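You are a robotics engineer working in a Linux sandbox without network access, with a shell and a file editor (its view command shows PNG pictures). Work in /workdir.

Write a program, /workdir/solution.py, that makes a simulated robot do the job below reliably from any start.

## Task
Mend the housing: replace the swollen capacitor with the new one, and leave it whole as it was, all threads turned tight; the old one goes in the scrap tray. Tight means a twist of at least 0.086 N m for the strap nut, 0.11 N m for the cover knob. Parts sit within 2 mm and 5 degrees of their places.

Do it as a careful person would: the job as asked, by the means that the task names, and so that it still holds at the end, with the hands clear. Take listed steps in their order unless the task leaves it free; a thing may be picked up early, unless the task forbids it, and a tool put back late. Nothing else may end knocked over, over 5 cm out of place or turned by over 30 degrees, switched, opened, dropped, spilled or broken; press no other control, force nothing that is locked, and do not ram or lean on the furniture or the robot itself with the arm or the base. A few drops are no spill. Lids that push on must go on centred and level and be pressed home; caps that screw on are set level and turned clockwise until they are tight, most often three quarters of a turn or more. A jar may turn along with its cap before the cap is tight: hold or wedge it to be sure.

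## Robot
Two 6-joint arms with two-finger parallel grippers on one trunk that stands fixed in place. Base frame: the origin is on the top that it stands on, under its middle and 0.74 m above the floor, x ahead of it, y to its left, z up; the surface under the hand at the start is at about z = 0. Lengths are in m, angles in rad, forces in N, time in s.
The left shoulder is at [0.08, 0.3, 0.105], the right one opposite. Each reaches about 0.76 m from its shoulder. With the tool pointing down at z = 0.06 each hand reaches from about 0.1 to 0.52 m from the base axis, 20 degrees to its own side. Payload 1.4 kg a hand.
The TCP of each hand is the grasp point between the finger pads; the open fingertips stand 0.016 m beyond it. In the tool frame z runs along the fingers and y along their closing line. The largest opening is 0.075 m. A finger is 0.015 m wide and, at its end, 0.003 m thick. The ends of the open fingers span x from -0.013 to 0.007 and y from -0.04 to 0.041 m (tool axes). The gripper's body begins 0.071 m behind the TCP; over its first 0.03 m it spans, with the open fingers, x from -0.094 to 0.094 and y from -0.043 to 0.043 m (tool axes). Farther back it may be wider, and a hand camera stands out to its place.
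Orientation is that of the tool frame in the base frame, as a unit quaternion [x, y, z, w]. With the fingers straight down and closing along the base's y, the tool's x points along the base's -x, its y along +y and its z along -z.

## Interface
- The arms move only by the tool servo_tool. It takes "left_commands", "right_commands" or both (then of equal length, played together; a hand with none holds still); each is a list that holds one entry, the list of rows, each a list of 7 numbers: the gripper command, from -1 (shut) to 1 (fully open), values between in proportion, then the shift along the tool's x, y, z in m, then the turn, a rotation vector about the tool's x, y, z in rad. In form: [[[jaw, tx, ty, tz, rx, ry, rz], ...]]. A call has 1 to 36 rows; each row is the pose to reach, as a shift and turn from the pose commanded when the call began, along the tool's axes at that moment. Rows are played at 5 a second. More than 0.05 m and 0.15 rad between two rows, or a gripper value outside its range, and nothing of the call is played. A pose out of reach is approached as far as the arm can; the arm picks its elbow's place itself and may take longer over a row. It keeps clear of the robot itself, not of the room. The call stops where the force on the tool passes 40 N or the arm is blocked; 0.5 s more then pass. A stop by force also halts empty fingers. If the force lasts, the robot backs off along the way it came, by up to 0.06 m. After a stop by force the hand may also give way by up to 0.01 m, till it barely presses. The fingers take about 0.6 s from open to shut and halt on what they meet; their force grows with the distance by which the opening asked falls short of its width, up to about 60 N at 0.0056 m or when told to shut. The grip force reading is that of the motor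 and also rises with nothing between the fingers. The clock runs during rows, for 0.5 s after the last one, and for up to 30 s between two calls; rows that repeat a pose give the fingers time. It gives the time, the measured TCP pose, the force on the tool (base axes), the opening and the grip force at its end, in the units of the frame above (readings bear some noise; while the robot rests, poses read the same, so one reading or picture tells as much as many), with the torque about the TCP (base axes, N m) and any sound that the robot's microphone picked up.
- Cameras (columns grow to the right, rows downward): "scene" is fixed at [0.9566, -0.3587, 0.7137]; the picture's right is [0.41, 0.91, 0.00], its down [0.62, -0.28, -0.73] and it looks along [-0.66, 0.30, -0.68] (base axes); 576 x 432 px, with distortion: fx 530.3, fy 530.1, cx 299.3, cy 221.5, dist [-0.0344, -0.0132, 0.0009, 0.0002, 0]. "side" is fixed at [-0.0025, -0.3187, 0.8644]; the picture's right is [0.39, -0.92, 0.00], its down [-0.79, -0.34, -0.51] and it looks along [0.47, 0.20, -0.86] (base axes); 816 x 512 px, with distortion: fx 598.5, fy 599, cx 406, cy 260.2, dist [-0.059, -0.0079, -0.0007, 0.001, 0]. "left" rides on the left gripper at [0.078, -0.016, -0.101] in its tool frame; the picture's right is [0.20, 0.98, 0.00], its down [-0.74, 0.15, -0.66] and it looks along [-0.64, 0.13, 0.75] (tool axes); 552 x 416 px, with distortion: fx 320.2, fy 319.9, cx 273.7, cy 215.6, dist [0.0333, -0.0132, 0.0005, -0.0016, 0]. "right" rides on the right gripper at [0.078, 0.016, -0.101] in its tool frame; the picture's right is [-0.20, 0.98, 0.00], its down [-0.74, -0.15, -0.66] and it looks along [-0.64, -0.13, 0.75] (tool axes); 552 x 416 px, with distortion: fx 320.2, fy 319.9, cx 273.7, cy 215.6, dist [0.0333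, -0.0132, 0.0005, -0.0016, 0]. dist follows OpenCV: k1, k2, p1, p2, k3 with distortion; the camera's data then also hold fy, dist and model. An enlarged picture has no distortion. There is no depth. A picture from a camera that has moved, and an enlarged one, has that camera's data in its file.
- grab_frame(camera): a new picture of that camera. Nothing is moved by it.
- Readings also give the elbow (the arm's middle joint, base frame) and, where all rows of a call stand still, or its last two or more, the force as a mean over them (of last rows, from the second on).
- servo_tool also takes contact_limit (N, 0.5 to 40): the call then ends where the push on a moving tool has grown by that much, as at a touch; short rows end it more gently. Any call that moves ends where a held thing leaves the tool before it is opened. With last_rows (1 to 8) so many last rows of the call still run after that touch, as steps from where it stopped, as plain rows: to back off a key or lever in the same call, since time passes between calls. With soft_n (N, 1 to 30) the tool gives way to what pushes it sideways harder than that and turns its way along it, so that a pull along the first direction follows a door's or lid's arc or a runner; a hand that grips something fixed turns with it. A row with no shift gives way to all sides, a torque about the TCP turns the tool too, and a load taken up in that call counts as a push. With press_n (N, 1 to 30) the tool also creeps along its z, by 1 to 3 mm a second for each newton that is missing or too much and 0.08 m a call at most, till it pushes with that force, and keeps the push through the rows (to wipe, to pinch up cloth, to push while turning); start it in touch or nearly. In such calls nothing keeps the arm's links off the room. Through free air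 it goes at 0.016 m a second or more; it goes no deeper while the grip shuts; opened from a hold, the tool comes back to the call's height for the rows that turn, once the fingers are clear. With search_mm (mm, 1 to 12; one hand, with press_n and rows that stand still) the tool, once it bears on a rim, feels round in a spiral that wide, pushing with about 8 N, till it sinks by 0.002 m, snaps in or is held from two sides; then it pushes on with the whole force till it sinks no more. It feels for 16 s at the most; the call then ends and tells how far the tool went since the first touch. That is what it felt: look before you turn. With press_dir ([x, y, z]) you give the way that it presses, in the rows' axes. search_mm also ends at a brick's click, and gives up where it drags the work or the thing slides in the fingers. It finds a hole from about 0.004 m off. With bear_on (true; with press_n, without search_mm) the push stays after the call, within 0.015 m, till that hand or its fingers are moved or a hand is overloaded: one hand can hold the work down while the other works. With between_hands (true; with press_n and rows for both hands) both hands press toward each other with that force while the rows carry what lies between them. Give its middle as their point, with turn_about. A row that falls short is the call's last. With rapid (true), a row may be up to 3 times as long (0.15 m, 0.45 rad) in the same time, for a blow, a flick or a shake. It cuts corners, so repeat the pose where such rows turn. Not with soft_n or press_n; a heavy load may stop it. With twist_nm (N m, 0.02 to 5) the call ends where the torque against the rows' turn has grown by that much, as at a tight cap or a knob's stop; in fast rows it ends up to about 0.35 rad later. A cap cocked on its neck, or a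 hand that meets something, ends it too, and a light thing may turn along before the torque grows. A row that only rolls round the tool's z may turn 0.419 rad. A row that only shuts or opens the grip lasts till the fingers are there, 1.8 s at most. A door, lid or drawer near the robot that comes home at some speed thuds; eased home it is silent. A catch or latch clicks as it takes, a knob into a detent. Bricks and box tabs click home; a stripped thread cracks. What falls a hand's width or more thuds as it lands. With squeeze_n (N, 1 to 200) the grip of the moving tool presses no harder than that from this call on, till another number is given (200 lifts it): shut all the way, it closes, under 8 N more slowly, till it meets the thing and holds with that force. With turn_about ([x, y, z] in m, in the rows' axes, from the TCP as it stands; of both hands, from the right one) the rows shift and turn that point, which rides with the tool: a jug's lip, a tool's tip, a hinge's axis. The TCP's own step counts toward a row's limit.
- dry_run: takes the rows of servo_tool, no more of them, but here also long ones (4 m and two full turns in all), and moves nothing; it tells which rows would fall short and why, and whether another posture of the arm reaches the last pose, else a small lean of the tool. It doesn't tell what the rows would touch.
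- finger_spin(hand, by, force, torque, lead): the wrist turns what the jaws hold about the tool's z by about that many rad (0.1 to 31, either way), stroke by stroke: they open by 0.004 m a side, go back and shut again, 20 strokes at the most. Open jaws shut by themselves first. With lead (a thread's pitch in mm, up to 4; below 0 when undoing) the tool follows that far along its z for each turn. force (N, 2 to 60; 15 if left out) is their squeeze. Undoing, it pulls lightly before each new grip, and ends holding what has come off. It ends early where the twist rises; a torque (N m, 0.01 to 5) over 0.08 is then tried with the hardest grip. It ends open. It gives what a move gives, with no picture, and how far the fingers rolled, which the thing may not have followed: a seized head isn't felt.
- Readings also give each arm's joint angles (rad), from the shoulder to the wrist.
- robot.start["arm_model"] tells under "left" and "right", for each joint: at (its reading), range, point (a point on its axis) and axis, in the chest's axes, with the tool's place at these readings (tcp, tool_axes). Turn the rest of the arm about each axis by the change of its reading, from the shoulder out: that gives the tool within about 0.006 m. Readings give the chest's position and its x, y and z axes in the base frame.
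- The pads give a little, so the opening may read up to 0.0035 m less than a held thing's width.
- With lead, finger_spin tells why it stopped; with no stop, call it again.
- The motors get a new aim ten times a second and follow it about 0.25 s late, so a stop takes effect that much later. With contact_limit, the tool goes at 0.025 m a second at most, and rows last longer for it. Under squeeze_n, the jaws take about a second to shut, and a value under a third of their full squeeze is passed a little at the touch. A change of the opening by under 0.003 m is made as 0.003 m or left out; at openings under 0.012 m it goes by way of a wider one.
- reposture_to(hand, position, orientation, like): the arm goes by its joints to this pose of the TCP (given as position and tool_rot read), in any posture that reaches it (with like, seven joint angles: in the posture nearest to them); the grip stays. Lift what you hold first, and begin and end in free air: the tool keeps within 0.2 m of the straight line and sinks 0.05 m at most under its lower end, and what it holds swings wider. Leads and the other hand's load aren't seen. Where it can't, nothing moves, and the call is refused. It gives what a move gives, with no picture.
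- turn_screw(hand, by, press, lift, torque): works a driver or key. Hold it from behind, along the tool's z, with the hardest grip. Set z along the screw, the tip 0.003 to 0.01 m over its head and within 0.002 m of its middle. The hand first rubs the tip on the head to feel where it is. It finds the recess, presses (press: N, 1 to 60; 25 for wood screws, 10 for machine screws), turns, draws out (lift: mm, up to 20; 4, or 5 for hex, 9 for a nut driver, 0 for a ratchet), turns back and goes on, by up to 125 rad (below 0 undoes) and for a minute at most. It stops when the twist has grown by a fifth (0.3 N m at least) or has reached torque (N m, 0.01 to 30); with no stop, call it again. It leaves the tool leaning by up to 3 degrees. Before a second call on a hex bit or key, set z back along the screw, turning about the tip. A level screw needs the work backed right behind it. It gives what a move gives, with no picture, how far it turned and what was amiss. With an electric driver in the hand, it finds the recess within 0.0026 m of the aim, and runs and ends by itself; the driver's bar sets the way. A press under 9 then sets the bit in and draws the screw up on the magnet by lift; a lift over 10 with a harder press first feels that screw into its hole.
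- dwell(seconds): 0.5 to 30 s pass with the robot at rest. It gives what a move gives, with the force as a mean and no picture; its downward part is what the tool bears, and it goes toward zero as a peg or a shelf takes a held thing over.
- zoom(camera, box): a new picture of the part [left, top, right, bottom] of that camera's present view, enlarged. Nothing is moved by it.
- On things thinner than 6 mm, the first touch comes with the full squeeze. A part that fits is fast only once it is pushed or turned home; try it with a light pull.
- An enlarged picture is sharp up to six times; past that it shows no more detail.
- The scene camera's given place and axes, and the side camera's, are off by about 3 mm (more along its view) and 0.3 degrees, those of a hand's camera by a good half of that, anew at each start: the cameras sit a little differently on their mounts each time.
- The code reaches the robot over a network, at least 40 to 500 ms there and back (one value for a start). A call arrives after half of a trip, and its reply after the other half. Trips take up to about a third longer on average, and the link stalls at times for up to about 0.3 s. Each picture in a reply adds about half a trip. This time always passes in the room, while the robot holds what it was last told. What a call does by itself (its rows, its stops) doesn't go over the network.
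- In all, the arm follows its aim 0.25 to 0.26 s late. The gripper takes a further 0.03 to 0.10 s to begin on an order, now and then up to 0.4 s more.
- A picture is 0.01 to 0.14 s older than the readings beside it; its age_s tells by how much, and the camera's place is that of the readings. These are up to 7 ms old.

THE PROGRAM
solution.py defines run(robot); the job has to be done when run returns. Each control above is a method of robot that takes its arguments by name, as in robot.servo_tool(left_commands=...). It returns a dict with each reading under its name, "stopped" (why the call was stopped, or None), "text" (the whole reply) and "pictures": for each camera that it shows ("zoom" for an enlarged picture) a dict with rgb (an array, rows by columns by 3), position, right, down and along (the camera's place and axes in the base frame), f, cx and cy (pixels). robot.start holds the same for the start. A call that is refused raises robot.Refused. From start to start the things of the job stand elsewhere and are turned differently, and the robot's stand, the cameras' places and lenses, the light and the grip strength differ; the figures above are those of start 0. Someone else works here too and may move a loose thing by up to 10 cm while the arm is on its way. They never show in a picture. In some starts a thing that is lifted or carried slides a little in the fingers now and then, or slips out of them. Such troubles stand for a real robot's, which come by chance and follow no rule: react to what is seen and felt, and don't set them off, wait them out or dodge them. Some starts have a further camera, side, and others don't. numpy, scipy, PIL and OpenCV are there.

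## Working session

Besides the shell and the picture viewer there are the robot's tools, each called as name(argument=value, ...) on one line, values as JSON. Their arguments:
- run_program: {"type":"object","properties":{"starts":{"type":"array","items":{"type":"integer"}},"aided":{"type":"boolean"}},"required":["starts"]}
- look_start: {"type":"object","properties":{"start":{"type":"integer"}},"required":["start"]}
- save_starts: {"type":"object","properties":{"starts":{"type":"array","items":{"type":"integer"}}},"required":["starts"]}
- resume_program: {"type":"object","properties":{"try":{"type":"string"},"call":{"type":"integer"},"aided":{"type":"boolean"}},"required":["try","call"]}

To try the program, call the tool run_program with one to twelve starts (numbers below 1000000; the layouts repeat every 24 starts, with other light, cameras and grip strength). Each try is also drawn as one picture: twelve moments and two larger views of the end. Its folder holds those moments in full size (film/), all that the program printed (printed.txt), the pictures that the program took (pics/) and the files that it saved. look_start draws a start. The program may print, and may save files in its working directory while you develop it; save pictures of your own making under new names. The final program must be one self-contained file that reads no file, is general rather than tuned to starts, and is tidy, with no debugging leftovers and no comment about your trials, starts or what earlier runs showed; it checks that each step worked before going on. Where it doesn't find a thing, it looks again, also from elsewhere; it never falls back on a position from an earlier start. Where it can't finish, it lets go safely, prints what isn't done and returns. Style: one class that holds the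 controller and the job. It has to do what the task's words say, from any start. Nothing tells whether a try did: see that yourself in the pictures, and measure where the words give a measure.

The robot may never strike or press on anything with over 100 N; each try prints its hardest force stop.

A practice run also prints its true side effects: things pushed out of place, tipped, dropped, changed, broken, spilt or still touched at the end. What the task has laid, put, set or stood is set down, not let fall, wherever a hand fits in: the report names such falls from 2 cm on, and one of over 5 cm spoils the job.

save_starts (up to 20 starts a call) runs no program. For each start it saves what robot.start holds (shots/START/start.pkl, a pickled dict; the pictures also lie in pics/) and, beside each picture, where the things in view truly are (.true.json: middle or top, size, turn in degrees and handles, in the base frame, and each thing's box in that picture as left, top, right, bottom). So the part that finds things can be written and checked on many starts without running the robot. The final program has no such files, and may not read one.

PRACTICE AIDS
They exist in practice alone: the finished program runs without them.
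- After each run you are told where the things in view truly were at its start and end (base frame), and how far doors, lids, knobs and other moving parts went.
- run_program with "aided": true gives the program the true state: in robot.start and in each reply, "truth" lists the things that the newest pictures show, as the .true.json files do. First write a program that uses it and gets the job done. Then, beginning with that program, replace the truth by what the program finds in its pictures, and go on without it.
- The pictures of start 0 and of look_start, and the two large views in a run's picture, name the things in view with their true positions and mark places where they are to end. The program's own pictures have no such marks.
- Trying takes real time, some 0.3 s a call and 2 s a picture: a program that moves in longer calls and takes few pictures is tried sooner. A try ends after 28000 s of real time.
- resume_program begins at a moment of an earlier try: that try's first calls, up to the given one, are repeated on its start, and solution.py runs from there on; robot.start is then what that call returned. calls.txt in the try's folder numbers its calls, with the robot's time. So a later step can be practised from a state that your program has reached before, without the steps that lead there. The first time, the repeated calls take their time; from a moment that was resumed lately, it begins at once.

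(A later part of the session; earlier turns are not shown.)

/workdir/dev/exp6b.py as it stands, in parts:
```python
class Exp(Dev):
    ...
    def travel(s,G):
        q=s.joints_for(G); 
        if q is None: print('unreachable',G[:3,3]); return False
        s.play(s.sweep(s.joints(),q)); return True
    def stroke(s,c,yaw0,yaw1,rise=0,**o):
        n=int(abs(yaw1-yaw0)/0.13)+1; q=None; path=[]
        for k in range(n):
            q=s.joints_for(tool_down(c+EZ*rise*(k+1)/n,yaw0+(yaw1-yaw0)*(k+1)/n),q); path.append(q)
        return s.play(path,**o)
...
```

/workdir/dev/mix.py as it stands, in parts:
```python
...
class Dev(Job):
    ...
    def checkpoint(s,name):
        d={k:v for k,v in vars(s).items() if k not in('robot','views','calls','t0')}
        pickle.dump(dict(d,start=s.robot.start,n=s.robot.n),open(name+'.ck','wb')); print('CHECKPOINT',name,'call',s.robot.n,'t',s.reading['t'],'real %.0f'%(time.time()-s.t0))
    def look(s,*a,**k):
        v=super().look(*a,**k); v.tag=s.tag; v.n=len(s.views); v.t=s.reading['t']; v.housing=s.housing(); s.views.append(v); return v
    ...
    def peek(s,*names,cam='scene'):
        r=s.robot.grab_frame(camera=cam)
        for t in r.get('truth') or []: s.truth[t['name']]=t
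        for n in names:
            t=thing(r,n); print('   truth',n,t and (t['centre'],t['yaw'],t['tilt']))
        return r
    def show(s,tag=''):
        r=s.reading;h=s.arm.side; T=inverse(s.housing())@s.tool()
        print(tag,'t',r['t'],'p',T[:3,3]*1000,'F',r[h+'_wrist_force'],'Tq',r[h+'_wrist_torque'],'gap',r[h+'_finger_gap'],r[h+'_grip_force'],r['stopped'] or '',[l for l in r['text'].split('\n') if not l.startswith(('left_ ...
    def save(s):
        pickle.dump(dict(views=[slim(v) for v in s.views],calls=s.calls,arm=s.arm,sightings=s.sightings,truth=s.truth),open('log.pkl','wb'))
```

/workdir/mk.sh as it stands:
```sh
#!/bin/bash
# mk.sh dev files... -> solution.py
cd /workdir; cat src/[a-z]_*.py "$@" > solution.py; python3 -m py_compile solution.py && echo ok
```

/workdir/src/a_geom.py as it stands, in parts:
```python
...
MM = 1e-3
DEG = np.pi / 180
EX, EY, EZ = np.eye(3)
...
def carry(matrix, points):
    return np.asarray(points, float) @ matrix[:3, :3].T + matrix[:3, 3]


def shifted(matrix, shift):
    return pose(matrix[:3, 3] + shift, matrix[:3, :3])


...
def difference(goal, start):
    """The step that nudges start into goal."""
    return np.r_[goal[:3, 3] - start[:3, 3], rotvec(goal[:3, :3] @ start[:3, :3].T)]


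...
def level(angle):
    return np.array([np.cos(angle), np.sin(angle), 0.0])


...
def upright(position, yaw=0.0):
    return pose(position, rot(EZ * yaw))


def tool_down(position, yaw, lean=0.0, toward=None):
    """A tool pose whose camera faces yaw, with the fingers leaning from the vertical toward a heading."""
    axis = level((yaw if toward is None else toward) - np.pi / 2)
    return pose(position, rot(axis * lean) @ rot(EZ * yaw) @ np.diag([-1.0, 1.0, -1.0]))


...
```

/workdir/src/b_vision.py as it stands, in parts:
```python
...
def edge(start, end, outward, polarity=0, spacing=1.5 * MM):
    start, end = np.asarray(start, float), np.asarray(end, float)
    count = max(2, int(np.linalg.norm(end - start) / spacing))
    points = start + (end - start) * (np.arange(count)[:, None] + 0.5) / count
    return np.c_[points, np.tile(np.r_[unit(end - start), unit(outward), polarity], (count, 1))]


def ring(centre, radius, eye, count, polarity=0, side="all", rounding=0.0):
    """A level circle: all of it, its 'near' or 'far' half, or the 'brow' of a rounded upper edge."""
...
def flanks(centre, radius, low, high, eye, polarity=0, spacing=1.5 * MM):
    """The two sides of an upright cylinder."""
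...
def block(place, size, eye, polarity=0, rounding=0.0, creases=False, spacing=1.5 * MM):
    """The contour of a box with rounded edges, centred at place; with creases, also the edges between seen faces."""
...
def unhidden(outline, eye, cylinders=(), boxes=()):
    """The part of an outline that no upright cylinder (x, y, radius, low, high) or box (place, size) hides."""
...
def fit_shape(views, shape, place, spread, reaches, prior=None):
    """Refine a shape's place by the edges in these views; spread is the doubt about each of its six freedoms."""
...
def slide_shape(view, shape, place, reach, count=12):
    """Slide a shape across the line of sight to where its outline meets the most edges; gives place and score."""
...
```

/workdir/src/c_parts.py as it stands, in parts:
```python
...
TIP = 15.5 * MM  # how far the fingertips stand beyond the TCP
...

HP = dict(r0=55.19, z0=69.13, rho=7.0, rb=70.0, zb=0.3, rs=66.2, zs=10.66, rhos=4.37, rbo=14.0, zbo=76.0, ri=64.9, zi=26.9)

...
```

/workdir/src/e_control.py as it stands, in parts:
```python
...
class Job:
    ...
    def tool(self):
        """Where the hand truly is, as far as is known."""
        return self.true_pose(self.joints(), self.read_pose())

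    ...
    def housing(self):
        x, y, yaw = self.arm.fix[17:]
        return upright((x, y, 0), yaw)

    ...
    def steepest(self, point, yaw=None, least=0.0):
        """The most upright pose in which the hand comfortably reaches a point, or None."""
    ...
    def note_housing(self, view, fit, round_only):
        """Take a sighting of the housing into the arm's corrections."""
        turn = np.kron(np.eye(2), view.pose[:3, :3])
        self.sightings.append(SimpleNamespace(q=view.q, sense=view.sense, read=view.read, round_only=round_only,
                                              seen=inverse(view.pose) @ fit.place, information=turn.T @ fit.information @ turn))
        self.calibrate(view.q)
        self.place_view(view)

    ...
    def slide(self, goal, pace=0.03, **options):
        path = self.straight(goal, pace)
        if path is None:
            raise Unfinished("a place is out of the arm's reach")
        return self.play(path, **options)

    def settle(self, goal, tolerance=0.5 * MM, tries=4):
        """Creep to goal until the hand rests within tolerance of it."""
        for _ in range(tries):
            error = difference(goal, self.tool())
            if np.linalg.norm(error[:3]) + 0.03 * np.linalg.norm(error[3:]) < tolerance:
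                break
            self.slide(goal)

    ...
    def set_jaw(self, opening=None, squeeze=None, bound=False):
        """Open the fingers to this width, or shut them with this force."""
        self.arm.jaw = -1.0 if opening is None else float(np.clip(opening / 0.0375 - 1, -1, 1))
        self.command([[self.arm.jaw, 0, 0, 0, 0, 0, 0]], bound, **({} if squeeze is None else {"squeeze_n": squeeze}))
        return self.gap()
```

```bash
cd /workdir && cat dev/mix.py dev/exp6b.py dev/exp7.py dev/exp9.py dev/off.py tmp/i2.py tmp/s.py tmp/c.py
```

```text
# ---- development only
import pickle, time
np.set_printoptions(precision=2, suppress=True, linewidth=170)
def thing(r,name):
    for t in r.get('truth') or []:
        if t['name']==name: return t
class Proxy:
    def __init__(s,robot): s.r=robot; s.start=robot.start; s.Refused=robot.Refused; s.n=0
    def __getattr__(s,k):
        f=getattr(s.r,k)
        def g(**a):
            s.n+=1; return f(**a)
        return g
def slim(v): return {k:x for k,x in vars(v).items() if k not in('image','slopes')}
class Dev(Job):
    def __init__(s,robot,resume=None):
        s.views=[]; s.calls=[]; s.truth={}; s.tag=''; robot=Proxy(robot); s.t0=time.time()
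        if resume:
            d=pickle.load(open('/workdir/runs/%s.ck'%resume,'rb')); robot.start=d.pop('start'); robot.n=d.pop('n'); vars(s).update(d); s.robot=robot
        else: super().__init__(robot)
    def checkpoint(s,name):
        d={k:v for k,v in vars(s).items() if k not in('robot','views','calls','t0')}
        pickle.dump(dict(d,start=s.robot.start,n=s.robot.n),open(name+'.ck','wb')); print('CHECKPOINT',name,'call',s.robot.n,'t',s.reading['t'],'real %.0f'%(time.time()-s.t0))
    def look(s,*a,**k):
        v=super().look(*a,**k); v.tag=s.tag; v.n=len(s.views); v.t=s.reading['t']; v.housing=s.housing(); s.views.append(v); return v
    def command(s,rows,bound=False,**o):
        r=super().command(rows,bound,**o)
        s.calls.append(dict(n=s.robot.n,rows=rows,o=o,tag=s.tag,tool=s.tool(),lead=s.arm.lead,housing=s.housing(),rd={k:v for k,v in s.reading.items() if k not in('pictures',)}))
        return r
    def peek(s,*names,cam='scene'):
        r=s.robot.grab_frame(camera=cam)
        for t in r.get('truth') or []: s.truth[t['name']]=t
        for n in names:
            t=thing(r,n); print('   truth',n,t and (t['centre'],t['yaw'],t['tilt']))
        return r
    def show(s,tag=''):
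        r=s.reading;h=s.arm.side; T=inverse(s.housing())@s.tool()
        print(tag,'t',r['t'],'p',T[:3,3]*1000,'F',r[h+'_wrist_force'],'Tq',r[h+'_wrist_torque'],'gap',r[h+'_finger_gap'],r[h+'_grip_force'],r['stopped'] or '',[l for l in r['text'].split('\n') if not l.startswith(('left_','right_','chest','t:','right joints','left joints','stopped'))] or '')
    def save(s):
        pickle.dump(dict(views=[slim(v) for v in s.views],calls=s.calls,arm=s.arm,sightings=s.sightings,truth=s.truth),open('log.pkl','wb'))
class Exp(Dev):
    def sight_closed(s,reach=0.004):
        H=s.housing(); v=s.look(H[:3,3]+[0,0,0.05],0.085)
        P,sc=slide_shape(v,closed_outline,H,reach)
        f=fit_shape([v],closed_outline,P,np.r_[[.01]*3,.04,.04,.04],np.array([4,3,2,1,1])*MM)
        print('sight',round(f.support,2),f.count,difference(f.place,H)*[1e3,1e3,1e3,57,57,57])
        if f.support>.5: s.note_housing(v,f,True)
    def travel(s,G):
        q=s.joints_for(G); 
        if q is None: print('unreachable',G[:3,3]); return False
        s.play(s.sweep(s.joints(),q)); return True
    def stroke(s,c,yaw0,yaw1,rise=0,**o):
        n=int(abs(yaw1-yaw0)/0.13)+1; q=None; path=[]
        for k in range(n):
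            q=s.joints_for(tool_down(c+EZ*rise*(k+1)/n,yaw0+(yaw1-yaw0)*(k+1)/n),q); path.append(q)
        return s.play(path,**o)
    def begin(s):
        H=np.array(thing(s.robot.start,'brown switch housing')['centre']); H[2]=0
        s.arm=s.arms['right' if H[1]<0 else 'left']; s.arm.guess[17:19]=s.arm.fix[17:19]=H[:2]
        s.az=az=heading(s.arm.points[0]-H)
        s.slide(s.steepest(s.tool()[:3,3]+[0,0,0.04])); print('cam',s.find_camera(),s.arm.fix[11:14]*1000)
        s.tag='calib'
        for k,(dy,lean,z) in enumerate(((0,.15,.16),(1.1,.1,.15),(-1.1,.1,.15),(0,0,.14))):
            s.travel(s.steepest(s.housing()[:3,3]+[0,0,z]-0.02*level(az+np.pi+dy),az+np.pi+dy)); s.sight_closed(.02 if k<2 else .008)
        print('fix',s.arm.fix[:11]/DEG,s.arm.fix[11:14]*1000,s.arm.fix[17:19]*1000,[round(x.misfit,1) for x in s.sightings])
        s.az=az+np.pi
def run(robot):
    s=Exp(robot)
    try:
        s.begin(); az=s.az; H=s.housing()[:3,3]; c=H+[0,0,0.108]
        s.set_jaw(0.036); s.tag='knob'; A=1.48
        s.travel(tool_down(c+[0,0,.025],az-A)); s.slide(tool_down(c,az-A),.01); s.settle(tool_down(c,az-A))
        for i in range(20):
            s.set_jaw(squeeze=20); rise=1.25e-3*2*A/2/np.pi
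            s.stroke(c,az-A,az+A,rise,bound=True); c=c+EZ*rise
            if i>8:
                T=s.tool(); s.slide(shifted(T,[0,0,.009]),.004,bound=True); s.show('pull %d %.1f'%(i,(s.tool()-T)[2,3]*1000)); s.peek('cover knob')
                if s.tool()[2,3]>T[2,3]+.005:
                    s.slide(shifted(s.tool(),[0,0,.008]),.004); s.show('lift'); s.peek('cover knob'); s.look(c,.03); break
                s.slide(T,bound=True)
            s.set_jaw(0.036)
            s.stroke(c,az+A,az-A); s.settle(tool_down(c,az-A),tries=1)
        else: return
        s.checkpoint('knoboff')
        s.stroke(s.tool()[:3,3],az+A,az); s.look(c,.04)
        p=np.array([0.25,-0.2,0.05]); s.slide(tool_down(p+[0,0,.085],s.outward(p))); s.slide(tool_down(p,s.outward(p))); p[2]=0.0195; s.slide(tool_down(p,s.outward(p)),.005); s.show('down'); s.look(p,.03); s.set_jaw(.04); s.look(p,.03); s.slide(tool_down(p+[0,0,.115],s.outward(p))); s.peek('cover knob')
        s.tag='cover'; s.set_jaw(.05); c=H+[0,0,.0955]; L=.38
        s.travel(tool_down(c+[0,0,.04]-.02*level(az),az,L)); s.sight_closed(); s.look(c,.02); c=s.housing()[:3,3]+[0,0,.0955]
        s.slide(tool_down(c+[0,0,.02],az,L)); s.slide(tool_down(c,az,L),.01); s.settle(tool_down(c,az,L)); s.look(c,.03); s.set_jaw(squeeze=30); s.show('cover')
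        s.slide(tool_down(c+[0,0,.03],az,L),.005); s.show('cover up'); s.look(); s.peek('housing cover'); s.slide(tool_down(c+[0,0,.092],az,L),.01); s.show('cover up'); s.peek('housing cover'); s.look()
        p=np.array([.40,-.29,.0955+.092]); p=np.array([.49,-.25,.1875])
        for k in range(8):
            if s.straight(tool_down(p,s.outward(p),L)) is not None: break
            p[0]-=.002
        print(p)
        s.slide(tool_down(p,s.outward(p),L)); p[2]=.0955-.016+.01; s.slide(tool_down(p,s.outward(p),L)); p[2]-=.011; s.slide(tool_down(p,s.outward(p),L),.003); s.show('set'); s.set_jaw(.075); s.peek('housing cover'); s.slide(tool_down(p+[0,0,.07],s.outward(p),L))
        s.checkpoint('open')
        s.tag='in'
        for dy in (0,1.,1.9,-1.,-1.9):
            for back,z in ((.03,.135),(.07,.1)):
                G=s.steepest(H+[0,0,.14]-back*level(az+dy),az+dy)
                if G is None: continue
                s.travel(G); s.slide(shifted(G,[0,0,z-.14])); s.look(H+[0,0,.04],.08); s.slide(G)
        r=s.peek()
        for t in s.truth.values(): print(t)
    finally: s.save()
def run(robot):
    s=Exp(robot,'015_start16/open')
    try:
        az=s.az; H=s.housing()[:3,3]; F=upright(H,-17*DEG); s.tag='in'
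        for dy in (0,.7,1.3,1.9,-.7,-1.3,-1.9):
            G=s.steepest(H+[0,0,.135]-.025*level(az+dy),az+dy)
            if G is None: continue
            s.travel(G); s.slide(G); s.tag='all'; s.look(H+[0,0,.04],.085)
            for t,p in (('nutA',(-.0315,-.031,.06)),('nutB',(.0315,-.031,.06)),('mid',(0,-.031,.05)),('post',(0,0,.085))):
                s.tag=t; s.look(carry(F,p),.024)
    finally: s.save()
"""offline helpers: exec(open('dev/off.py').read())"""
import sys,pickle,glob,json,time
exec(''.join(open(f).read() for f in sorted(glob.glob('/workdir/src/[a-d]_*.py'))))
np.set_printoptions(precision=2, suppress=True, linewidth=170)
def toolof(rd,h): return pose(rd[h+'_position'],Rotation.from_quat(rd[h+'_tool_rot']).as_matrix())
def blindfingers(v,M,gap,grow=0.002):
    for s in finger_solids(gap):
        P=carry(M,s); L=carry(inverse(v.pose),P)
        paint(v,v.blind,P,grow*v.focal[0]/0.13)
def draw(v,shape=None,place=None,s=2,col=(0,255,0),im=None,blind=True):
    if im is None:
        im=v.rgb.copy()
        if blind: im[v.blind>0]=(im[v.blind>0]*0.7+[40,0,40]).astype(np.uint8)
        im=cv2.resize(im,None,fx=s,fy=s,interpolation=cv2.INTER_CUBIC)
    if shape is not None:
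        for u in trace(v,shape,place)[1]: cv2.circle(im,tuple(np.round(((u+.5)*s-.5)*16).astype(int)),14,col,-1,cv2.LINE_AA,4)
    return im
def mont(ims,n,f='/workdir/tmp/a.png',scale=1):
    h=max(i.shape[0] for i in ims); w=max(i.shape[1] for i in ims)
    M=np.zeros((h*((len(ims)+n-1)//n),w*n,3),np.uint8)
    for k,i in enumerate(ims): M[k//n*h:k//n*h+i.shape[0],k%n*w:k%n*w+i.shape[1]]=i
    if scale!=1: M=cv2.resize(M,None,fx=scale,fy=scale,interpolation=cv2.INTER_AREA)
    cv2.imwrite(f,M[...,::-1])
def tune(items,shape,PD,keys,spread,its=4,reach=.0008,sd=1.0):
    """items: list of [view,place]; refines PD and the places"""
    P0=dict(PD)
    for it in range(its):
        n=len(keys); A=np.eye(n)/sd**2; b=np.array([P0[k]-PD[k] for k in keys])/sd**2; back=[]; allg=[]
        for v,pl in items:
            rates,gaps,cl,gr=measure_edges(v,shape,pl,reach); X0=trace(v,shape,pl)[0]; D=[]
            H=np.zeros((n+6,n+6)); r=np.zeros(n+6)
            for k in keys:
                PD[k]+=1e-5; X1=trace(v,shape,pl)[0]; PD[k]-=1e-5
                if len(X1)!=len(X0) or len(gaps)==0: break
                D.append(((X1-X0)*rates[:,:3]).sum(1)/1e-5)
            else:
                no=np.hypot(.4*gr,.0001); Jm=np.c_[np.array(D).T,rates]; w=cl/(1+(gaps/no/2)**2)**2/no**2/4
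                H=Jm.T@(Jm*w[:,None]); r=Jm.T@(gaps*w); allg.append(gaps[cl>.5])
            H[n:,n:]+=np.diag(1/np.square(spread)); Hi=np.linalg.inv(H[n:,n:]); K=H[:n,n:]@Hi
            A+=H[:n,:n]-K@H[n:,:n]; b+=r[:n]-K@r[n:]; back.append((Hi,H[n:,:n],r[n:]))
        d=np.linalg.solve(A,b)
        for k,x in zip(keys,d): PD[k]+=x
        for item,(Hi,B,r) in zip(items,back): item[1]=nudged(item[1],Hi@(r-B@d))
        print('median gap %.3f'%(np.median(np.abs(np.concatenate(allg)))*1000),{k:round(float(PD[k]),2) for k in keys})
    print('sd',dict(zip(keys,np.sqrt(np.diag(np.linalg.inv(A))).round(2).tolist())))
def load(run):
    d=pickle.load(open(glob.glob(f'/workdir/runs/{run}/log.pkl')[0],'rb')); V=[]
    for x in d['views']:
        v=SimpleNamespace(**x); v.image=cv2.GaussianBlur(np.log(v.rgb.astype(np.float32)+16),(0,0),0.9); V.append(v)
    d['views']=V; return SimpleNamespace(**d)
def label(im,t):
    im=np.ascontiguousarray(im).copy(); cv2.putText(im,str(t),(4,18),0,0.6,(0,255,255),2); return im
exec(open('dev/off.py').read())
OP=dict(rb=70,zb=.3,rs=66.2,zs=10.66,ro=65.5,zo=26,rho=1.0,ri=63.2,zi=27,rf=63,zf=16,rp=3.5,rt=2.8,zt=97,rth=4.0,sx=31.5,sy=-31,rpil=4.5,
 wx=-27,wy=28,wa=38,wl=22,ww=20,wz=33,bz=37,br=4,tx=27.5,ty=28.5,ta=-35,tl=30,tw=12,tz=28,rn=8.7,zn=70,rh=3.0,kl=24,kw=13,kz=69)
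def sh(eye):
    P={k:v*MM for k,v in OP.items()}; O=np.zeros(3)
    sw=(upright((P['wx'],P['wy'],(P['wz']+.016)/2),OP['wa']*DEG),(P['wl'],P['ww'],P['wz']-.016))
    te=(upright((P['tx'],P['ty'],(P['tz']+.016)/2),OP['ta']*DEG),(P['tl'],P['tw'],P['tz']-.016))
    red=(upright((0,P['sy'],(P['kz']+.058)/2)),(P['kl'],P['kw'],P['kz']-.058))
    studs=[np.array([k*P['sx'],P['sy'],0]) for k in(1,-1)]
    post=(0,0,.0046,.016,.0975); pil=[(k*.0315,-.031,.0052,.016,.055) for k in(1,-1)]; nuts=[(k*.0315,-.031,.0098,.057,.071) for k in(1,-1)]
    cap=(upright((0,-.031,.036)),(.045,.026,.04)); strap=(upright((0,-.031,.0565)),(.076,.015,.004)); red0=(upright((0,-.031,.064)),(.026,.015,.012))
    sw0=(upright((-.027,.028,.026),38*DEG),(.024,.022,.022)); te0=(upright((.0275,.0285,.022),-35*DEG),(.032,.014,.014))
    outer=unhidden(np.vstack([ring(EZ*P['zb'],P['rb'],eye,150,1,'near'),ring(EZ*P['zs'],P['rs'],eye,150,1,'brow',.00437)]),eye,[(0,0,.0655,.02,.027)])
    rim=np.vstack([outer,ring(EZ*P['zo'],P['ro'],eye,150,1,'brow',P['rho']),ring(EZ*P['zi'],P['ri'],eye,120,-1,'near'),ring(EZ*P['zf'],P['rf'],eye,120,-1,'far')])
    far=lambda o:o[o[:,2]>.017]
    parts=[unhidden(rim,eye,[post]+pil+nuts,[cap,strap,red0,sw0,te0]),
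      unhidden(np.vstack([flanks(O,P['rp'],.025,.082,eye,0,2*MM),flanks(O,P['rth'],.087,.094,eye,0,MM),ring(EZ*P['zt'],P['rt'],eye,16)]),eye,pil+nuts,[cap,strap,red0]),
      unhidden(np.vstack([flanks(c,P['rpil'],.025,.054,eye,0,2*MM) for c in studs]),eye,[post]+nuts,[cap,strap,red0]),
      unhidden(np.vstack([far(block(*sw,eye,1,.001)),ring([P['wx'],P['wy'],P['bz']],P['br'],eye,16,-1,'far'),far(block(*te,eye,0,.0007,True))]),eye,[post]+pil+nuts,[cap,strap,red0]),
      unhidden(np.vstack([ring(c+EZ*P['zn'],P['rn'],eye,32,0,'far') for c in studs]+[ring(c+EZ*P['zn'],P['rh'],eye,16,0,'near') for c in studs]),eye,[post]),
      unhidden(block(*red,eye,0,.001),eye,[post]+nuts)]
    return np.vstack(parts)
I=[]
for run in('016_start16','015_start16'):
    d=load(run)
    for v in d.views:
        if v.tag in('all','in'):
            v.blind[:]=0; blindfingers(v,v.tool,v.gap); H=upright(v.housing[:3,3],-17*DEG)
            p,_=slide_shape(v,sh,H,.006); f=fit_shape([v],sh,p,np.r_[[.005]*3,.02,.02,.05],np.array([3,2,1,1])*MM,H); I.append([v,f.place])
K=[k for k in OP if k not in('rb','zb','zt','rho')]
tune(I,sh,OP,K,np.r_[[.01]*3,.04,.04,.04],its=3,reach=.002,sd=2)
tune(I,sh,OP,K,np.r_[[.01]*3,.04,.04,.04],its=3,reach=.0008,sd=1)
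mont([draw(I[k][0],sh,I[k][1],1.6) for k in (0,2,4,6)],2)
exec(open('dev/off.py').read())
d=load(sys.argv[1]); ids=[int(x) for x in sys.argv[4:]] or range(len(d.views))
mont([label(d.views[i].rgb,f'{i} {d.views[i].tag}') for i in ids],int(sys.argv[2]),scale=float(sys.argv[3]))
exec(open('dev/off.py').read())
d=pickle.load(open(glob.glob(f'runs/{sys.argv[1]}/log.pkl')[0],'rb')); h=d['arm'].side; a,b=int(sys.argv[2]),int(sys.argv[3])
for c in d['calls']:
    if a<=c['n']<=b:
        r=c['rd']; T=inverse(c['housing'])@c['tool']
        print(c['n'],c['tag'],r['t'],len(c['rows']),c['o'] or '','p',(T[:3,3]*1000).round(1),'q',np.array(r[h+'_joint angles'])[JOINTS],'F',r[h+'_wrist_force'],'T',r[h+'_wrist_torque'],r[h+'_finger_gap'],r['stopped'] or '')
```

```bash
cd /workdir && sed -i 's|count = max(2, int(np.linalg.norm(end - start) / spacing))|count = max(2, int(np.linalg.norm(end - start) / spacing + 0.37))|' src/b_vision.py && time python3 tmp/i2.py
```

```text
median gap 0.322 {'rs': 66.05, 'zs': 10.86, 'ro': 65.65, 'zo': 25.14, 'ri': 63.08, 'zi': 25.97, 'rf': 62.51, 'zf': 15.87, 'rp': 3.6, 'rt': 2.91, 'rth': 4.0, 'sx': 31.41, 'sy': -31.05, 'rpil': 4.66, 'wx': -26.75, 'wy': 28.06, 'wa': 36.87, 'wl': 22.35, 'ww': 19.71, 'wz': 32.78, 'bz': 36.96, 'br': 3.83, 'tx': 27.41, 'ty': 28.51, 'ta': -35.12, 'tl': 30.1, 'tw': 12.52, 'tz': 27.66, 'rn': 8.67, 'zn': 69.97, 'rh': 2.95, 'kl': 23.86, 'kw': 12.72, 'kz': 68.91}
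median gap 0.243 {'rs': 65.99, 'zs': 10.83, 'ro': 65.79, 'zo': 24.43, 'ri': 62.97, 'zi': 24.81, 'rf': 62.18, 'zf': 15.68, 'rp': 3.69, 'rt': 3.0, 'rth': 4.0, 'sx': 31.34, 'sy': -31.1, 'rpil': 4.74, 'wx': -26.48, 'wy': 28.18, 'wa': 35.89, 'wl': 23.0, 'ww': 19.47, 'wz': 32.69, 'bz': 36.85, 'br': 3.69, 'tx': 27.33, 'ty': 28.44, 'ta': -35.09, 'tl': 30.2, 'tw': 12.96, 'tz': 27.48, 'rn': 8.65, 'zn': 69.92, 'rh': 2.9, 'kl': 23.78, 'kw': 12.53, 'kz': 68.82}
median gap 0.182 {'rs': 65.99, 'zs': 10.68, 'ro': 65.9, 'zo': 23.91, 'ri': 62.9, 'zi': 23.75, 'rf': 62.1, 'zf': 15.34, 'rp': 3.77, 'rt': 3.07, 'rth': 4.03, 'sx': 31.3, 'sy': -31.16, 'rpil': 4.78, 'wx': -26.33, 'wy': 28.23, 'wa': 35.47, 'wl': 23.29, 'ww': 19.43, 'wz': 32.47, 'bz': 36.59, 'br': 3.71, 'tx': 27.29, 'ty': 28.37, 'ta': -35.26, 'tl': 30.25, 'tw': 13.33, 'tz': 27.36, 'rn': 8.64, 'zn': 69.83, 'rh': 2.87, 'kl': 23.74, 'kw': 12.3, 'kz': 68.78}
sd {'rs': 0.05, 'zs': 0.26, 'ro': 0.06, 'zo': 0.15, 'ri': 0.06, 'zi': 0.27, 'rf': 0.05, 'zf': 0.15, 'rp': 0.02, 'rt': 0.03, 'rth': 0.03, 'sx': 0.03, 'sy': 0.03, 'rpil': 0.03, 'wx': 0.04, 'wy': 0.04, 'wa': 0.25, 'wl': 0.08, 'ww': 0.07, 'wz': 0.12, 'bz': 0.22, 'br': 0.1, 'tx': 0.04, 'ty': 0.04, 'ta': 0.15, 'tl': 0.06, 'tw': 0.07, 'tz': 0.11, 'rn': 0.04, 'zn': 0.08, 'rh': 0.04, 'kl': 0.06, 'kw': 0.07, 'kz': 0.09}
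median gap 0.135 {'rs': 65.96, 'zs': 10.58, 'ro': 65.95, 'zo': 23.59, 'ri': 62.9, 'zi': 23.35, 'rf': 62.06, 'zf': 15.07, 'rp': 3.82, 'rt': 3.09, 'rth': 4.05, 'sx': 31.27, 'sy': -31.18, 'rpil': 4.8, 'wx': -26.29, 'wy': 28.22, 'wa': 35.32, 'wl': 23.37, 'ww': 19.42, 'wz': 32.32, 'bz': 36.35, 'br': 3.76, 'tx': 27.27, 'ty': 28.33, 'ta': -35.42, 'tl': 30.28, 'tw': 13.65, 'tz': 27.29, 'rn': 8.64, 'zn': 69.75, 'rh': 2.88, 'kl': 23.73, 'kw': 12.07, 'kz': 68.79}
median gap 0.120 {'rs': 65.93, 'zs': 10.55, 'ro': 65.97, 'zo': 23.43, 'ri': 62.93, 'zi': 23.31, 'rf': 62.05, 'zf': 14.94, 'rp': 3.85, 'rt': 3.1, 'rth': 4.07, 'sx': 31.25, 'sy': -31.22, 'rpil': 4.81, 'wx': -26.27, 'wy': 28.21, 'wa': 35.25, 'wl': 23.39, 'ww': 19.41, 'wz': 32.26, 'bz': 36.25, 'br': 3.78, 'tx': 27.26, 'ty': 28.32, 'ta': -35.42, 'tl': 30.33, 'tw': 13.89, 'tz': 27.3, 'rn': 8.64, 'zn': 69.69, 'rh': 2.88, 'kl': 23.71, 'kw': 11.88, 'kz': 68.84}
median gap 0.111 {'rs': 65.92, 'zs': 10.51, 'ro': 65.98, 'zo': 23.38, 'ri': 62.96, 'zi': 23.34, 'rf': 62.04, 'zf': 14.89, 'rp': 3.88, 'rt': 3.1, 'rth': 4.09, 'sx': 31.25, 'sy': -31.24, 'rpil': 4.81, 'wx': -26.27, 'wy': 28.21, 'wa': 35.2, 'wl': 23.41, 'ww': 19.41, 'wz': 32.21, 'bz': 36.21, 'br': 3.78, 'tx': 27.26, 'ty': 28.31, 'ta': -35.32, 'tl': 30.37, 'tw': 14.04, 'tz': 27.35, 'rn': 8.64, 'zn': 69.66, 'rh': 2.88, 'kl': 23.71, 'kw': 11.81, 'kz': 68.86}
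sd {'rs': 0.05, 'zs': 0.25, 'ro': 0.05, 'zo': 0.14, 'ri': 0.05, 'zi': 0.18, 'rf': 0.04, 'zf': 0.13, 'rp': 0.02, 'rt': 0.03, 'rth': 0.03, 'sx': 0.03, 'sy': 0.03, 'rpil': 0.03, 'wx': 0.03, 'wy': 0.04, 'wa': 0.21, 'wl': 0.06, 'ww': 0.06, 'wz': 0.1, 'bz': 0.19, 'br': 0.08, 'tx': 0.03, 'ty': 0.03, 'ta': 0.12, 'tl': 0.06, 'tw': 0.04, 'tz': 0.09, 'rn': 0.04, 'zn': 0.08, 'rh': 0.04, 'kl': 0.05, 'kw': 0.04, 'kz': 0.08}
real	0m19.850s
user	0m19.787s
sys	0m0.232s
```

View /workdir/tmp/a.png

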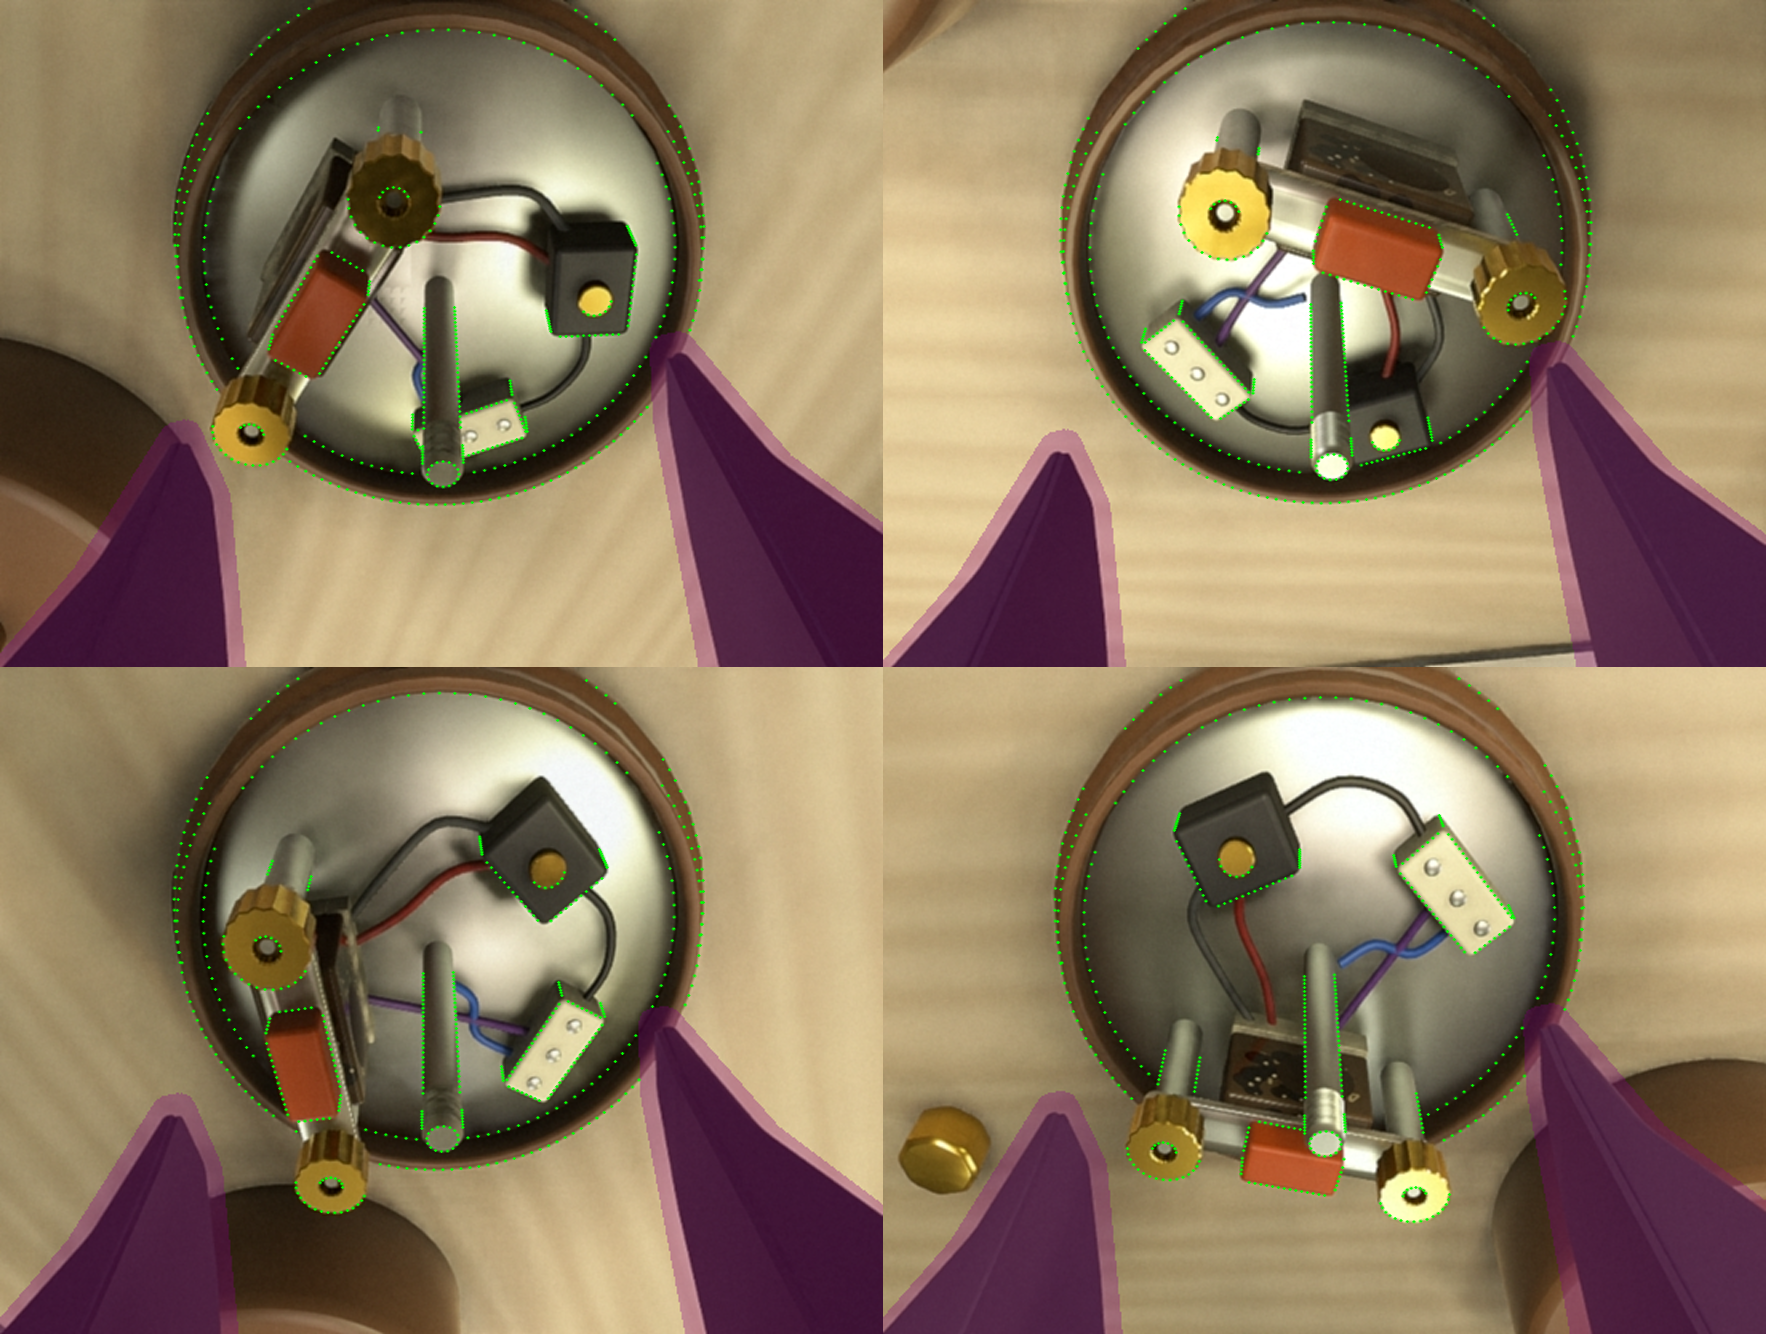

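```bash
cd /workdir && python3 - <<'E'
s=open('src/c_parts.py').read()
i=s.index('HP = dict')
s=s[:i]+'''# The housing's frame lies on the table under its middle, with x along the strap.
CENTRE = np.zeros(3)
STUDS = np.array([[-31.25, -31.25, 0], [31.25, -31.25, 0]]) * MM
SOCKET = STUDS.mean(0)
SWITCH = upright(np.array([-26.3, 28.2, 23.6]) * MM, 35.3 * DEG), np.array([23.4, 19.4, 17.2]) * MM
TERMINAL = upright(np.array([27.3, 28.3, 21.2]) * MM, -35.3 * DEG), np.array([30.4, 14, 12.4]) * MM
STRAP_GRIP = upright(SOCKET + 63.4 * MM * EZ), np.array([23.7, 11.8, 11]) * MM


def grown(box, margin):
    return box[0], box[1] + 2 * margin


def foot_outline(eye):
    return np.vstack([ring(EZ * 0.3 * MM, 70 * MM, eye, 150, 1, "near"),
                      ring(EZ * 10.6 * MM, 66.05 * MM, eye, 150, 1, "brow", 4.37 * MM)])


def closed_outline(eye):
    outline = np.vstack([foot_outline(eye),
                         ring(EZ * 69.13 * MM, 55.19 * MM, eye, 150, 1, "brow", 7 * MM),
                         ring(EZ * 26.9 * MM, 64.9 * MM, eye, 150, 1, "near"),
                         ring(EZ * 76 * MM, 14 * MM, eye, 40, 1, "near")])
    return unhidden(outline, eye, [(0, 0, 0.0605, 0, 0.0715), (0, 0, 0.016, 0.082, 0.108), (0, 0, 0.0632, 0, 0.024)])


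def open_outline(inside):
    """The open housing with these parts in it."""
    post = [(0, 0, 0.0048, 0.015, 0.0975)]
    pillars = [(x, y, 0.0054, 0.015, 0.055) for x, y, _ in STUDS]
    nuts = [(x, y, 0.0098, 0.057, 0.071) for k, (x, y, _) in enumerate(STUDS) if f"nut {k}" in inside]
    loose = [(upright(SOCKET + 0.036 * EZ), (0.045, 0.026, 0.04))] if "capacitor" in inside else []
    if "strap" in inside:
        loose += [(upright(SOCKET + 0.0565 * EZ), (0.076, 0.015, 0.004)), grown(STRAP_GRIP, MM)]

    def shape(eye):
        rim = np.vstack([unhidden(foot_outline(eye), eye, [(0, 0, 0.0665, 0.02, 0.025)]),
                         ring(EZ * 23.4 * MM, 66 * MM, eye, 150, 1, "brow", MM),
                         ring(EZ * 23.35 * MM, 63 * MM, eye, 120, -1, "near"),
                         ring(EZ * 14.9 * MM, 62 * MM, eye, 120, -1, "far")])
        blocks = np.vstack([block(*SWITCH, eye, 1, MM), block(*TERMINAL, eye, 0, 0.7 * MM, True),
                            ring(SWITCH[0][:3, 3] + 12.6 * MM * EZ, 3.8 * MM, eye, 16, -1, "far")])
        stem = np.vstack([flanks(CENTRE, 3.9 * MM, 0.025, 0.082, eye, 0, 2 * MM), flanks(CENTRE, 4.1 * MM, 0.087, 0.094, eye, 0, MM),
                          ring(EZ * 0.097, 3.1 * MM, eye, 16)])
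        legs = np.vstack([flanks(stud, 4.8 * MM, 0.025, 0.054, eye, 0, 2 * MM) for stud in STUDS])
        parts = [unhidden(rim, eye, post + pillars + nuts, loose + [grown(SWITCH, MM), grown(TERMINAL, MM)]),
                 unhidden(blocks[blocks[:, 2] > 0.017], eye, post + pillars + nuts, loose),
                 unhidden(stem, eye, pillars + nuts, loose), unhidden(legs, eye, post + nuts, loose)]
        parts += [unhidden(ring((x, y, 69.7 * MM), 8.65 * MM, eye, 32, 0, "far"), eye, post) for x, y, *_ in nuts]
        if "strap" in inside:
            parts.append(unhidden(block(*STRAP_GRIP, eye, 0, MM), eye, post + nuts))
        return np.vstack(parts)
    return shape
'''
open('src/c_parts.py','w').write(s)
E
cat > dev/exp10.py <<'E'
def sight_open(s,reach=.004,z=.045,r=.085):
    H=s.housing(); v=s.look(H[:3,3]+[0,0,z],r); sh=open_outline(s.inside)
    P,sc=slide_shape(v,sh,H,reach)
    f=fit_shape([v],sh,P,np.r_[[.01]*3,.04,.04,.1],np.array([3,2,1,.8])*MM)
    print('open sight',round(f.support,2),f.count,difference(f.place,H)*[1e3,1e3,1e3,57,57,57])
    if f.support>.5: s.note_housing(v,f,False)
Exp.sight_open=sight_open
def run(robot):
    s=Exp(robot,'015_start16/open')
    try:
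        az=s.az; s.arm.fix[19]=s.arm.guess[19]=-17*DEG; s.inside={'nut 0','nut 1','strap','capacitor'}; s.tag='open'
        H=s.housing()
        print('az',az/DEG)
        for dy in (1,-1,0):
            G=s.steepest(H[:3,3]+[0,0,.135]-.025*level(az+dy),az+dy); s.travel(G); s.sight_open()
        s.checkpoint('seen')
        s.set_jaw(.025); s.tag='nut'
        k=1; A=.6; mid=-17*DEG+.3
        H=s.housing(); c=carry(H,STUDS[k]+[0,0,.0645+TIP-.003])
        s.travel(tool_down(c+[0,0,.05],mid-A)); s.slide(tool_down(c+[0,0,.02],mid-A)); s.sight_open(); c=carry(s.housing(),STUDS[k]+[0,0,.0615+TIP])
        s.slide(tool_down(c,mid-A),.005); s.settle(tool_down(c,mid-A)); s.show('at'); s.look(c-TIP*EZ,.025)
        names=[t['name'] for t in s.peek()['truth']]; print(names)
        nuts=[n for n in names if 'nut' in n]
        for i in range(30):
            s.set_jaw(squeeze=20)
            if i==0: s.show('grip'); s.look(c-TIP*EZ,.025)
            rise=.8e-3*2*A/2/np.pi
            s.stroke(c,mid-A,mid+A,rise,bound=True); c=c+EZ*rise
            if i>5 and i%3==0:
                T=s.tool(); s.slide(shifted(T,[0,0,.008]),.004,bound=True); s.show('pull %d %.1f'%(i,(s.tool()-T)[2,3]*1000))
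                if s.tool()[2,3]>T[2,3]+.005:
                    s.slide(shifted(s.tool(),[0,0,.008]),.004); s.show('lift'); s.peek(*nuts); s.look(c,.03); break
                s.slide(T,bound=True)
            s.set_jaw(0.025)
            s.stroke(c,mid+A,mid-A); s.settle(tool_down(c,mid-A),tries=1)
            print(i,[(t['centre'],t['yaw']) for t in s.peek()['truth'] if 'nut' in t['name']])
        s.checkpoint('nut1')
    finally: s.save()
E
./mk.sh dev/mix.py dev/exp6b.py dev/exp10.py
```

```text
ok
```

resume_program(try="015_start16", call=124, aided=true)

```text
start 16: the program ran to its end; ended at 521 s after 214 calls; force stops 0; side effects: none; picture: runs/017_start16/film.png
truly, at the start (base frame, m): brown switch housing middle [0.376, -0.137, 0.049], turned -17.0 degrees; housing cover middle [0.376, -0.137, 0.052], turned -17.0 degrees; new capacitor middle [0.67, -0.077, 0.021], turned 40.0 degrees; cover knob middle [0.376, -0.137, 0.097], turned -17.0 degrees; scrap top [0.13, -0.075, 0.004], turned -9.0 degrees; switch housing leaflet middle [0.406, 0.135, 0.133], turned 8.0 degrees; scrap tray middle [0.13, -0.075, 0.015], turned -9.0 degrees; spares board middle [0.692, -0.102, 0.01], turned 36.0 degrees
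truly, at the end (base frame, m): brown switch housing middle [0.376, -0.138, 0.049], turned -18.0 degrees; capacitor strap middle [0.367, -0.167, 0.062], turned -18.0 degrees; housing cover middle [0.494, -0.249, 0.036], turned -32.0 degrees; new capacitor middle [0.67, -0.077, 0.021], turned 40.0 degrees; strap nut middle [0.337, -0.158, 0.064], turned -18.0 degrees; strap nut middle [0.396, -0.177, 0.069], turned -145.0 degrees; cover knob middle [0.251, -0.199, 0.009], turned -63.0 degrees; swollen capacitor middle [0.367, -0.167, 0.037], turned -18.0 degrees; switch housing leaflet middle [0.406, 0.135, 0.133], turned 8.0 degrees; scrap tray middle [0.13, -0.075, 0.015], turned -9.0 degrees; spares board middle [0.692, -0.102, 0.01], turned 36.0 degrees
-0.25  0.05 -0.2   0.01  0.01  0.14]
CHECKPOINT seen call 130 t 240.3 real 4
open sight 0.96 361 [-0.59  0.45  0.48  0.02 -0.04  0.09]
at t 251.1 p [ 30.48 -31.11  76.11] F [0.7, 0.2, 0.0] Tq [0.0, -0.01, 0.01] gap 0.025 0.1  
['brown switch housing', 'capacitor strap', 'housing cover', 'new capacitor', 'strap nut', 'cover knob', 'swollen capacitor', 'switch housing leaflet', 'scrap tray', 'spares board']
grip t 252.6 p [ 30.28 -30.4   75.99] F [0.3, 1.9, -0.1] Tq [-0.07, -0.02, -0.02] gap 0.0165 16.4  
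0 [([0.396, -0.176, 0.065], 54.0)]
1 [([0.396, -0.176, 0.065], 122.0)]
2 [([0.396, -0.176, 0.065], -169.0)]
3 [([0.396, -0.176, 0.065], -101.0)]
4 [([0.396, -0.176, 0.065], -33.0)]
5 [([0.396, -0.176, 0.065], 35.0)]
pull 6 1.3 t 307.4 p [ 31.39 -31.09  80.46] F [-2.7, -2.0, -8.2] Tq [0.01, 0.02, 0.0] gap 0.0161 16.5  
6 [([0.396, -0.176, 0.065], 102.0)]
7 [([0.396, -0.176, 0.066], 170.0)]
8 [([0.396, -0.176, 0.066], -123.0)]
pull 9 0.8 t 334.1 p [ 31.62 -31.3   80.94] F [-3.0, -1.6, -7.2] Tq [0.02, -0.09, -0.02] gap 0.0171 16.1  
9 [([0.396, -0.176, 0.066], -54.0)]
10 [([0.396, -0.176, 0.066], 12.0)]
11 [([0.396, -0.176, 0.066], 80.0)]
pull 12 0.9 t 361.6 p [ 30.17 -32.27  81.67] F [-2.0, 0.0, -6.2] Tq [0.02, -0.04, -0.03] gap 0.0161 16.1  
12 [([0.396, -0.177, 0.066], 147.0)]
13 [([0.396, -0.177, 0.066], -145.0)]
14 [([0.396, -0.177, 0.067], -78.0)]
pull 15 0.8 t 388.7 p [ 31.75 -31.81  82.02] F [-2.5, -1.2, -5.6] Tq [0.01, -0.06, 0.0] gap 0.0171 16.3  
15 [([0.396, -0.177, 0.067], -9.0)]
16 [([0.396, -0.177, 0.067], 57.0)]
17 [([0.396, -0.177, 0.067], 126.0)]
pull 18 0.6 t 416.2 p [ 30.24 -32.55  80.76] F [-5.0, -2.7, -9.5] Tq [0.07, -0.02, -0.01] gap 0.0162 16.1  
18 [([0.396, -0.177, 0.067], -165.0)]
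19 [([0.396, -0.177, 0.067], -96.0)]
20 [([0.396, -0.177, 0.068], -32.0)]
pull 21 0.7 t 443.5 p [ 31.95 -30.89  82.95] F [-6.7, -2.2, -7.8] Tq [0.01, -0.09, -0.04] gap 0.0171 16.4  
21 [([0.396, -0.177, 0.068], 37.0)]
22 [([0.396, -0.177, 0.068], 103.0)]
23 [([0.396, -0.177, 0.068], 172.0)]
pull 24 0.7 t 470.7 p [ 31.69 -31.56  81.73] F [2.9, 0.6, -4.4] Tq [0.03, -0.07, 0.0] gap 0.0161 17.0  
24 [([0.396, -0.177, 0.068], -123.0)]
25 [([0.396, -0.177, 0.068], -55.0)]
26 [([0.396, -0.177, 0.068], 11.0)]
pull 27 0.8 t 498.3 p [ 31.11 -31.58  83.06] F [-3.0, -1.1, -7.9] Tq [0.03, -0.03, 0.02] gap 0.0171 16.3  
27 [([0.396, -0.177, 0.069], 79.0)]
28 [([0.396, -0.177, 0.069], 147.0)]
29 [([0.396, -0.177, 0.069], -145.0)]
CHECKPOINT nut1 call 338 t 520.7 real 155
```

```bash
cd /workdir && python3 tmp/s.py 017_start16 3 1 3 4 5 && cat > dev/exp11.py <<'E'
def run(robot):
    s=Exp(robot,'017_start16/nut1')
    try:
        k=1; A=.6; mid=-17*DEG+.3; c=carry(s.housing(),STUDS[k]+[0,0,.0615+TIP+.0045])
        for i in range(30):
            s.set_jaw(squeeze=20)
            rise=.8e-3*2*A/2/np.pi
            s.stroke(c,mid-A,mid+A,rise,bound=True); c=c+EZ*rise
            T=s.tool(); s.slide(shifted(T,[0,0,.008]),.004,bound=True); s.show('pull %d %.1f'%(i,(s.tool()-T)[2,3]*1000))
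            if s.tool()[2,3]>T[2,3]+.005:
                s.slide(shifted(s.tool(),[0,0,.008]),.004); s.show('lift'); s.look(c-TIP*EZ,.03); break
            s.slide(T,bound=True)
            s.set_jaw(0.025)
            s.stroke(c,mid+A,mid-A); s.settle(tool_down(c,mid-A),tries=1)
            print(i,[(t['centre'],t['yaw']) for t in s.peek()['truth'] if 'nut' in t['name']])
        s.checkpoint('nut1')
    finally: s.save()
E
sed -i '/^def run/,$d' dev/exp10.py; ./mk.sh dev/mix.py dev/exp6b.py dev/exp10.py dev/exp11.py
```

```text
ok
```

resume_program(try="017_start16", call=338, aided=true)

```text
start 16: the program ran to its end; ended at 538 s after 13 calls; force stops 0; side effects: sw nut1 is still touched; picture: runs/018_start16/film.png
truly, at the start (base frame, m): brown switch housing middle [0.376, -0.137, 0.049], turned -17.0 degrees; housing cover middle [0.376, -0.137, 0.052], turned -17.0 degrees; new capacitor middle [0.67, -0.077, 0.021], turned 40.0 degrees; cover knob middle [0.376, -0.137, 0.097], turned -17.0 degrees; scrap top [0.13, -0.075, 0.004], turned -9.0 degrees; switch housing leaflet middle [0.406, 0.135, 0.133], turned 8.0 degrees; scrap tray middle [0.13, -0.075, 0.015], turned -9.0 degrees; spares board middle [0.692, -0.102, 0.01], turned 36.0 degrees
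truly, at the end (base frame, m): brown switch housing middle [0.376, -0.138, 0.049], turned -18.0 degrees; capacitor strap middle [0.367, -0.167, 0.062], turned -18.0 degrees; housing cover middle [0.494, -0.249, 0.036], turned -32.0 degrees; new capacitor middle [0.67, -0.077, 0.021], turned 40.0 degrees; strap nut middle [0.337, -0.158, 0.064], turned -18.0 degrees; strap nut middle [0.395, -0.177, 0.086], turned -9.0 degrees; cover knob middle [0.251, -0.199, 0.009], turned -63.0 degrees; swollen capacitor middle [0.367, -0.167, 0.037], turned -18.0 degrees; switch housing leaflet middle [0.406, 0.135, 0.133], turned 8.0 degrees; scrap tray middle [0.13, -0.075, 0.015], turned -9.0 degrees; spares board middle [0.692, -0.102, 0.01], turned 36.0 degrees
pull 0 0.5 t 526.2 p [ 31.3  -31.98  82.66] F [-4.5, -1.8, -9.5] Tq [0.05, -0.06, -0.01] gap 0.0161 16.5  
0 []
pull 1 9.3 t 536.3 p [ 30.38 -31.99  91.78] F [-1.6, -0.5, -2.7] Tq [0.0, -0.04, -0.01] gap 0.0171 16.3  
lift t 537.5 p [ 30.05 -32.07  99.6 ] F [-0.3, -0.3, -0.3] Tq [0.01, 0.04, 0.02] gap 0.0171 16.4  
CHECKPOINT nut1 call 351 t 537.5 real 9
```

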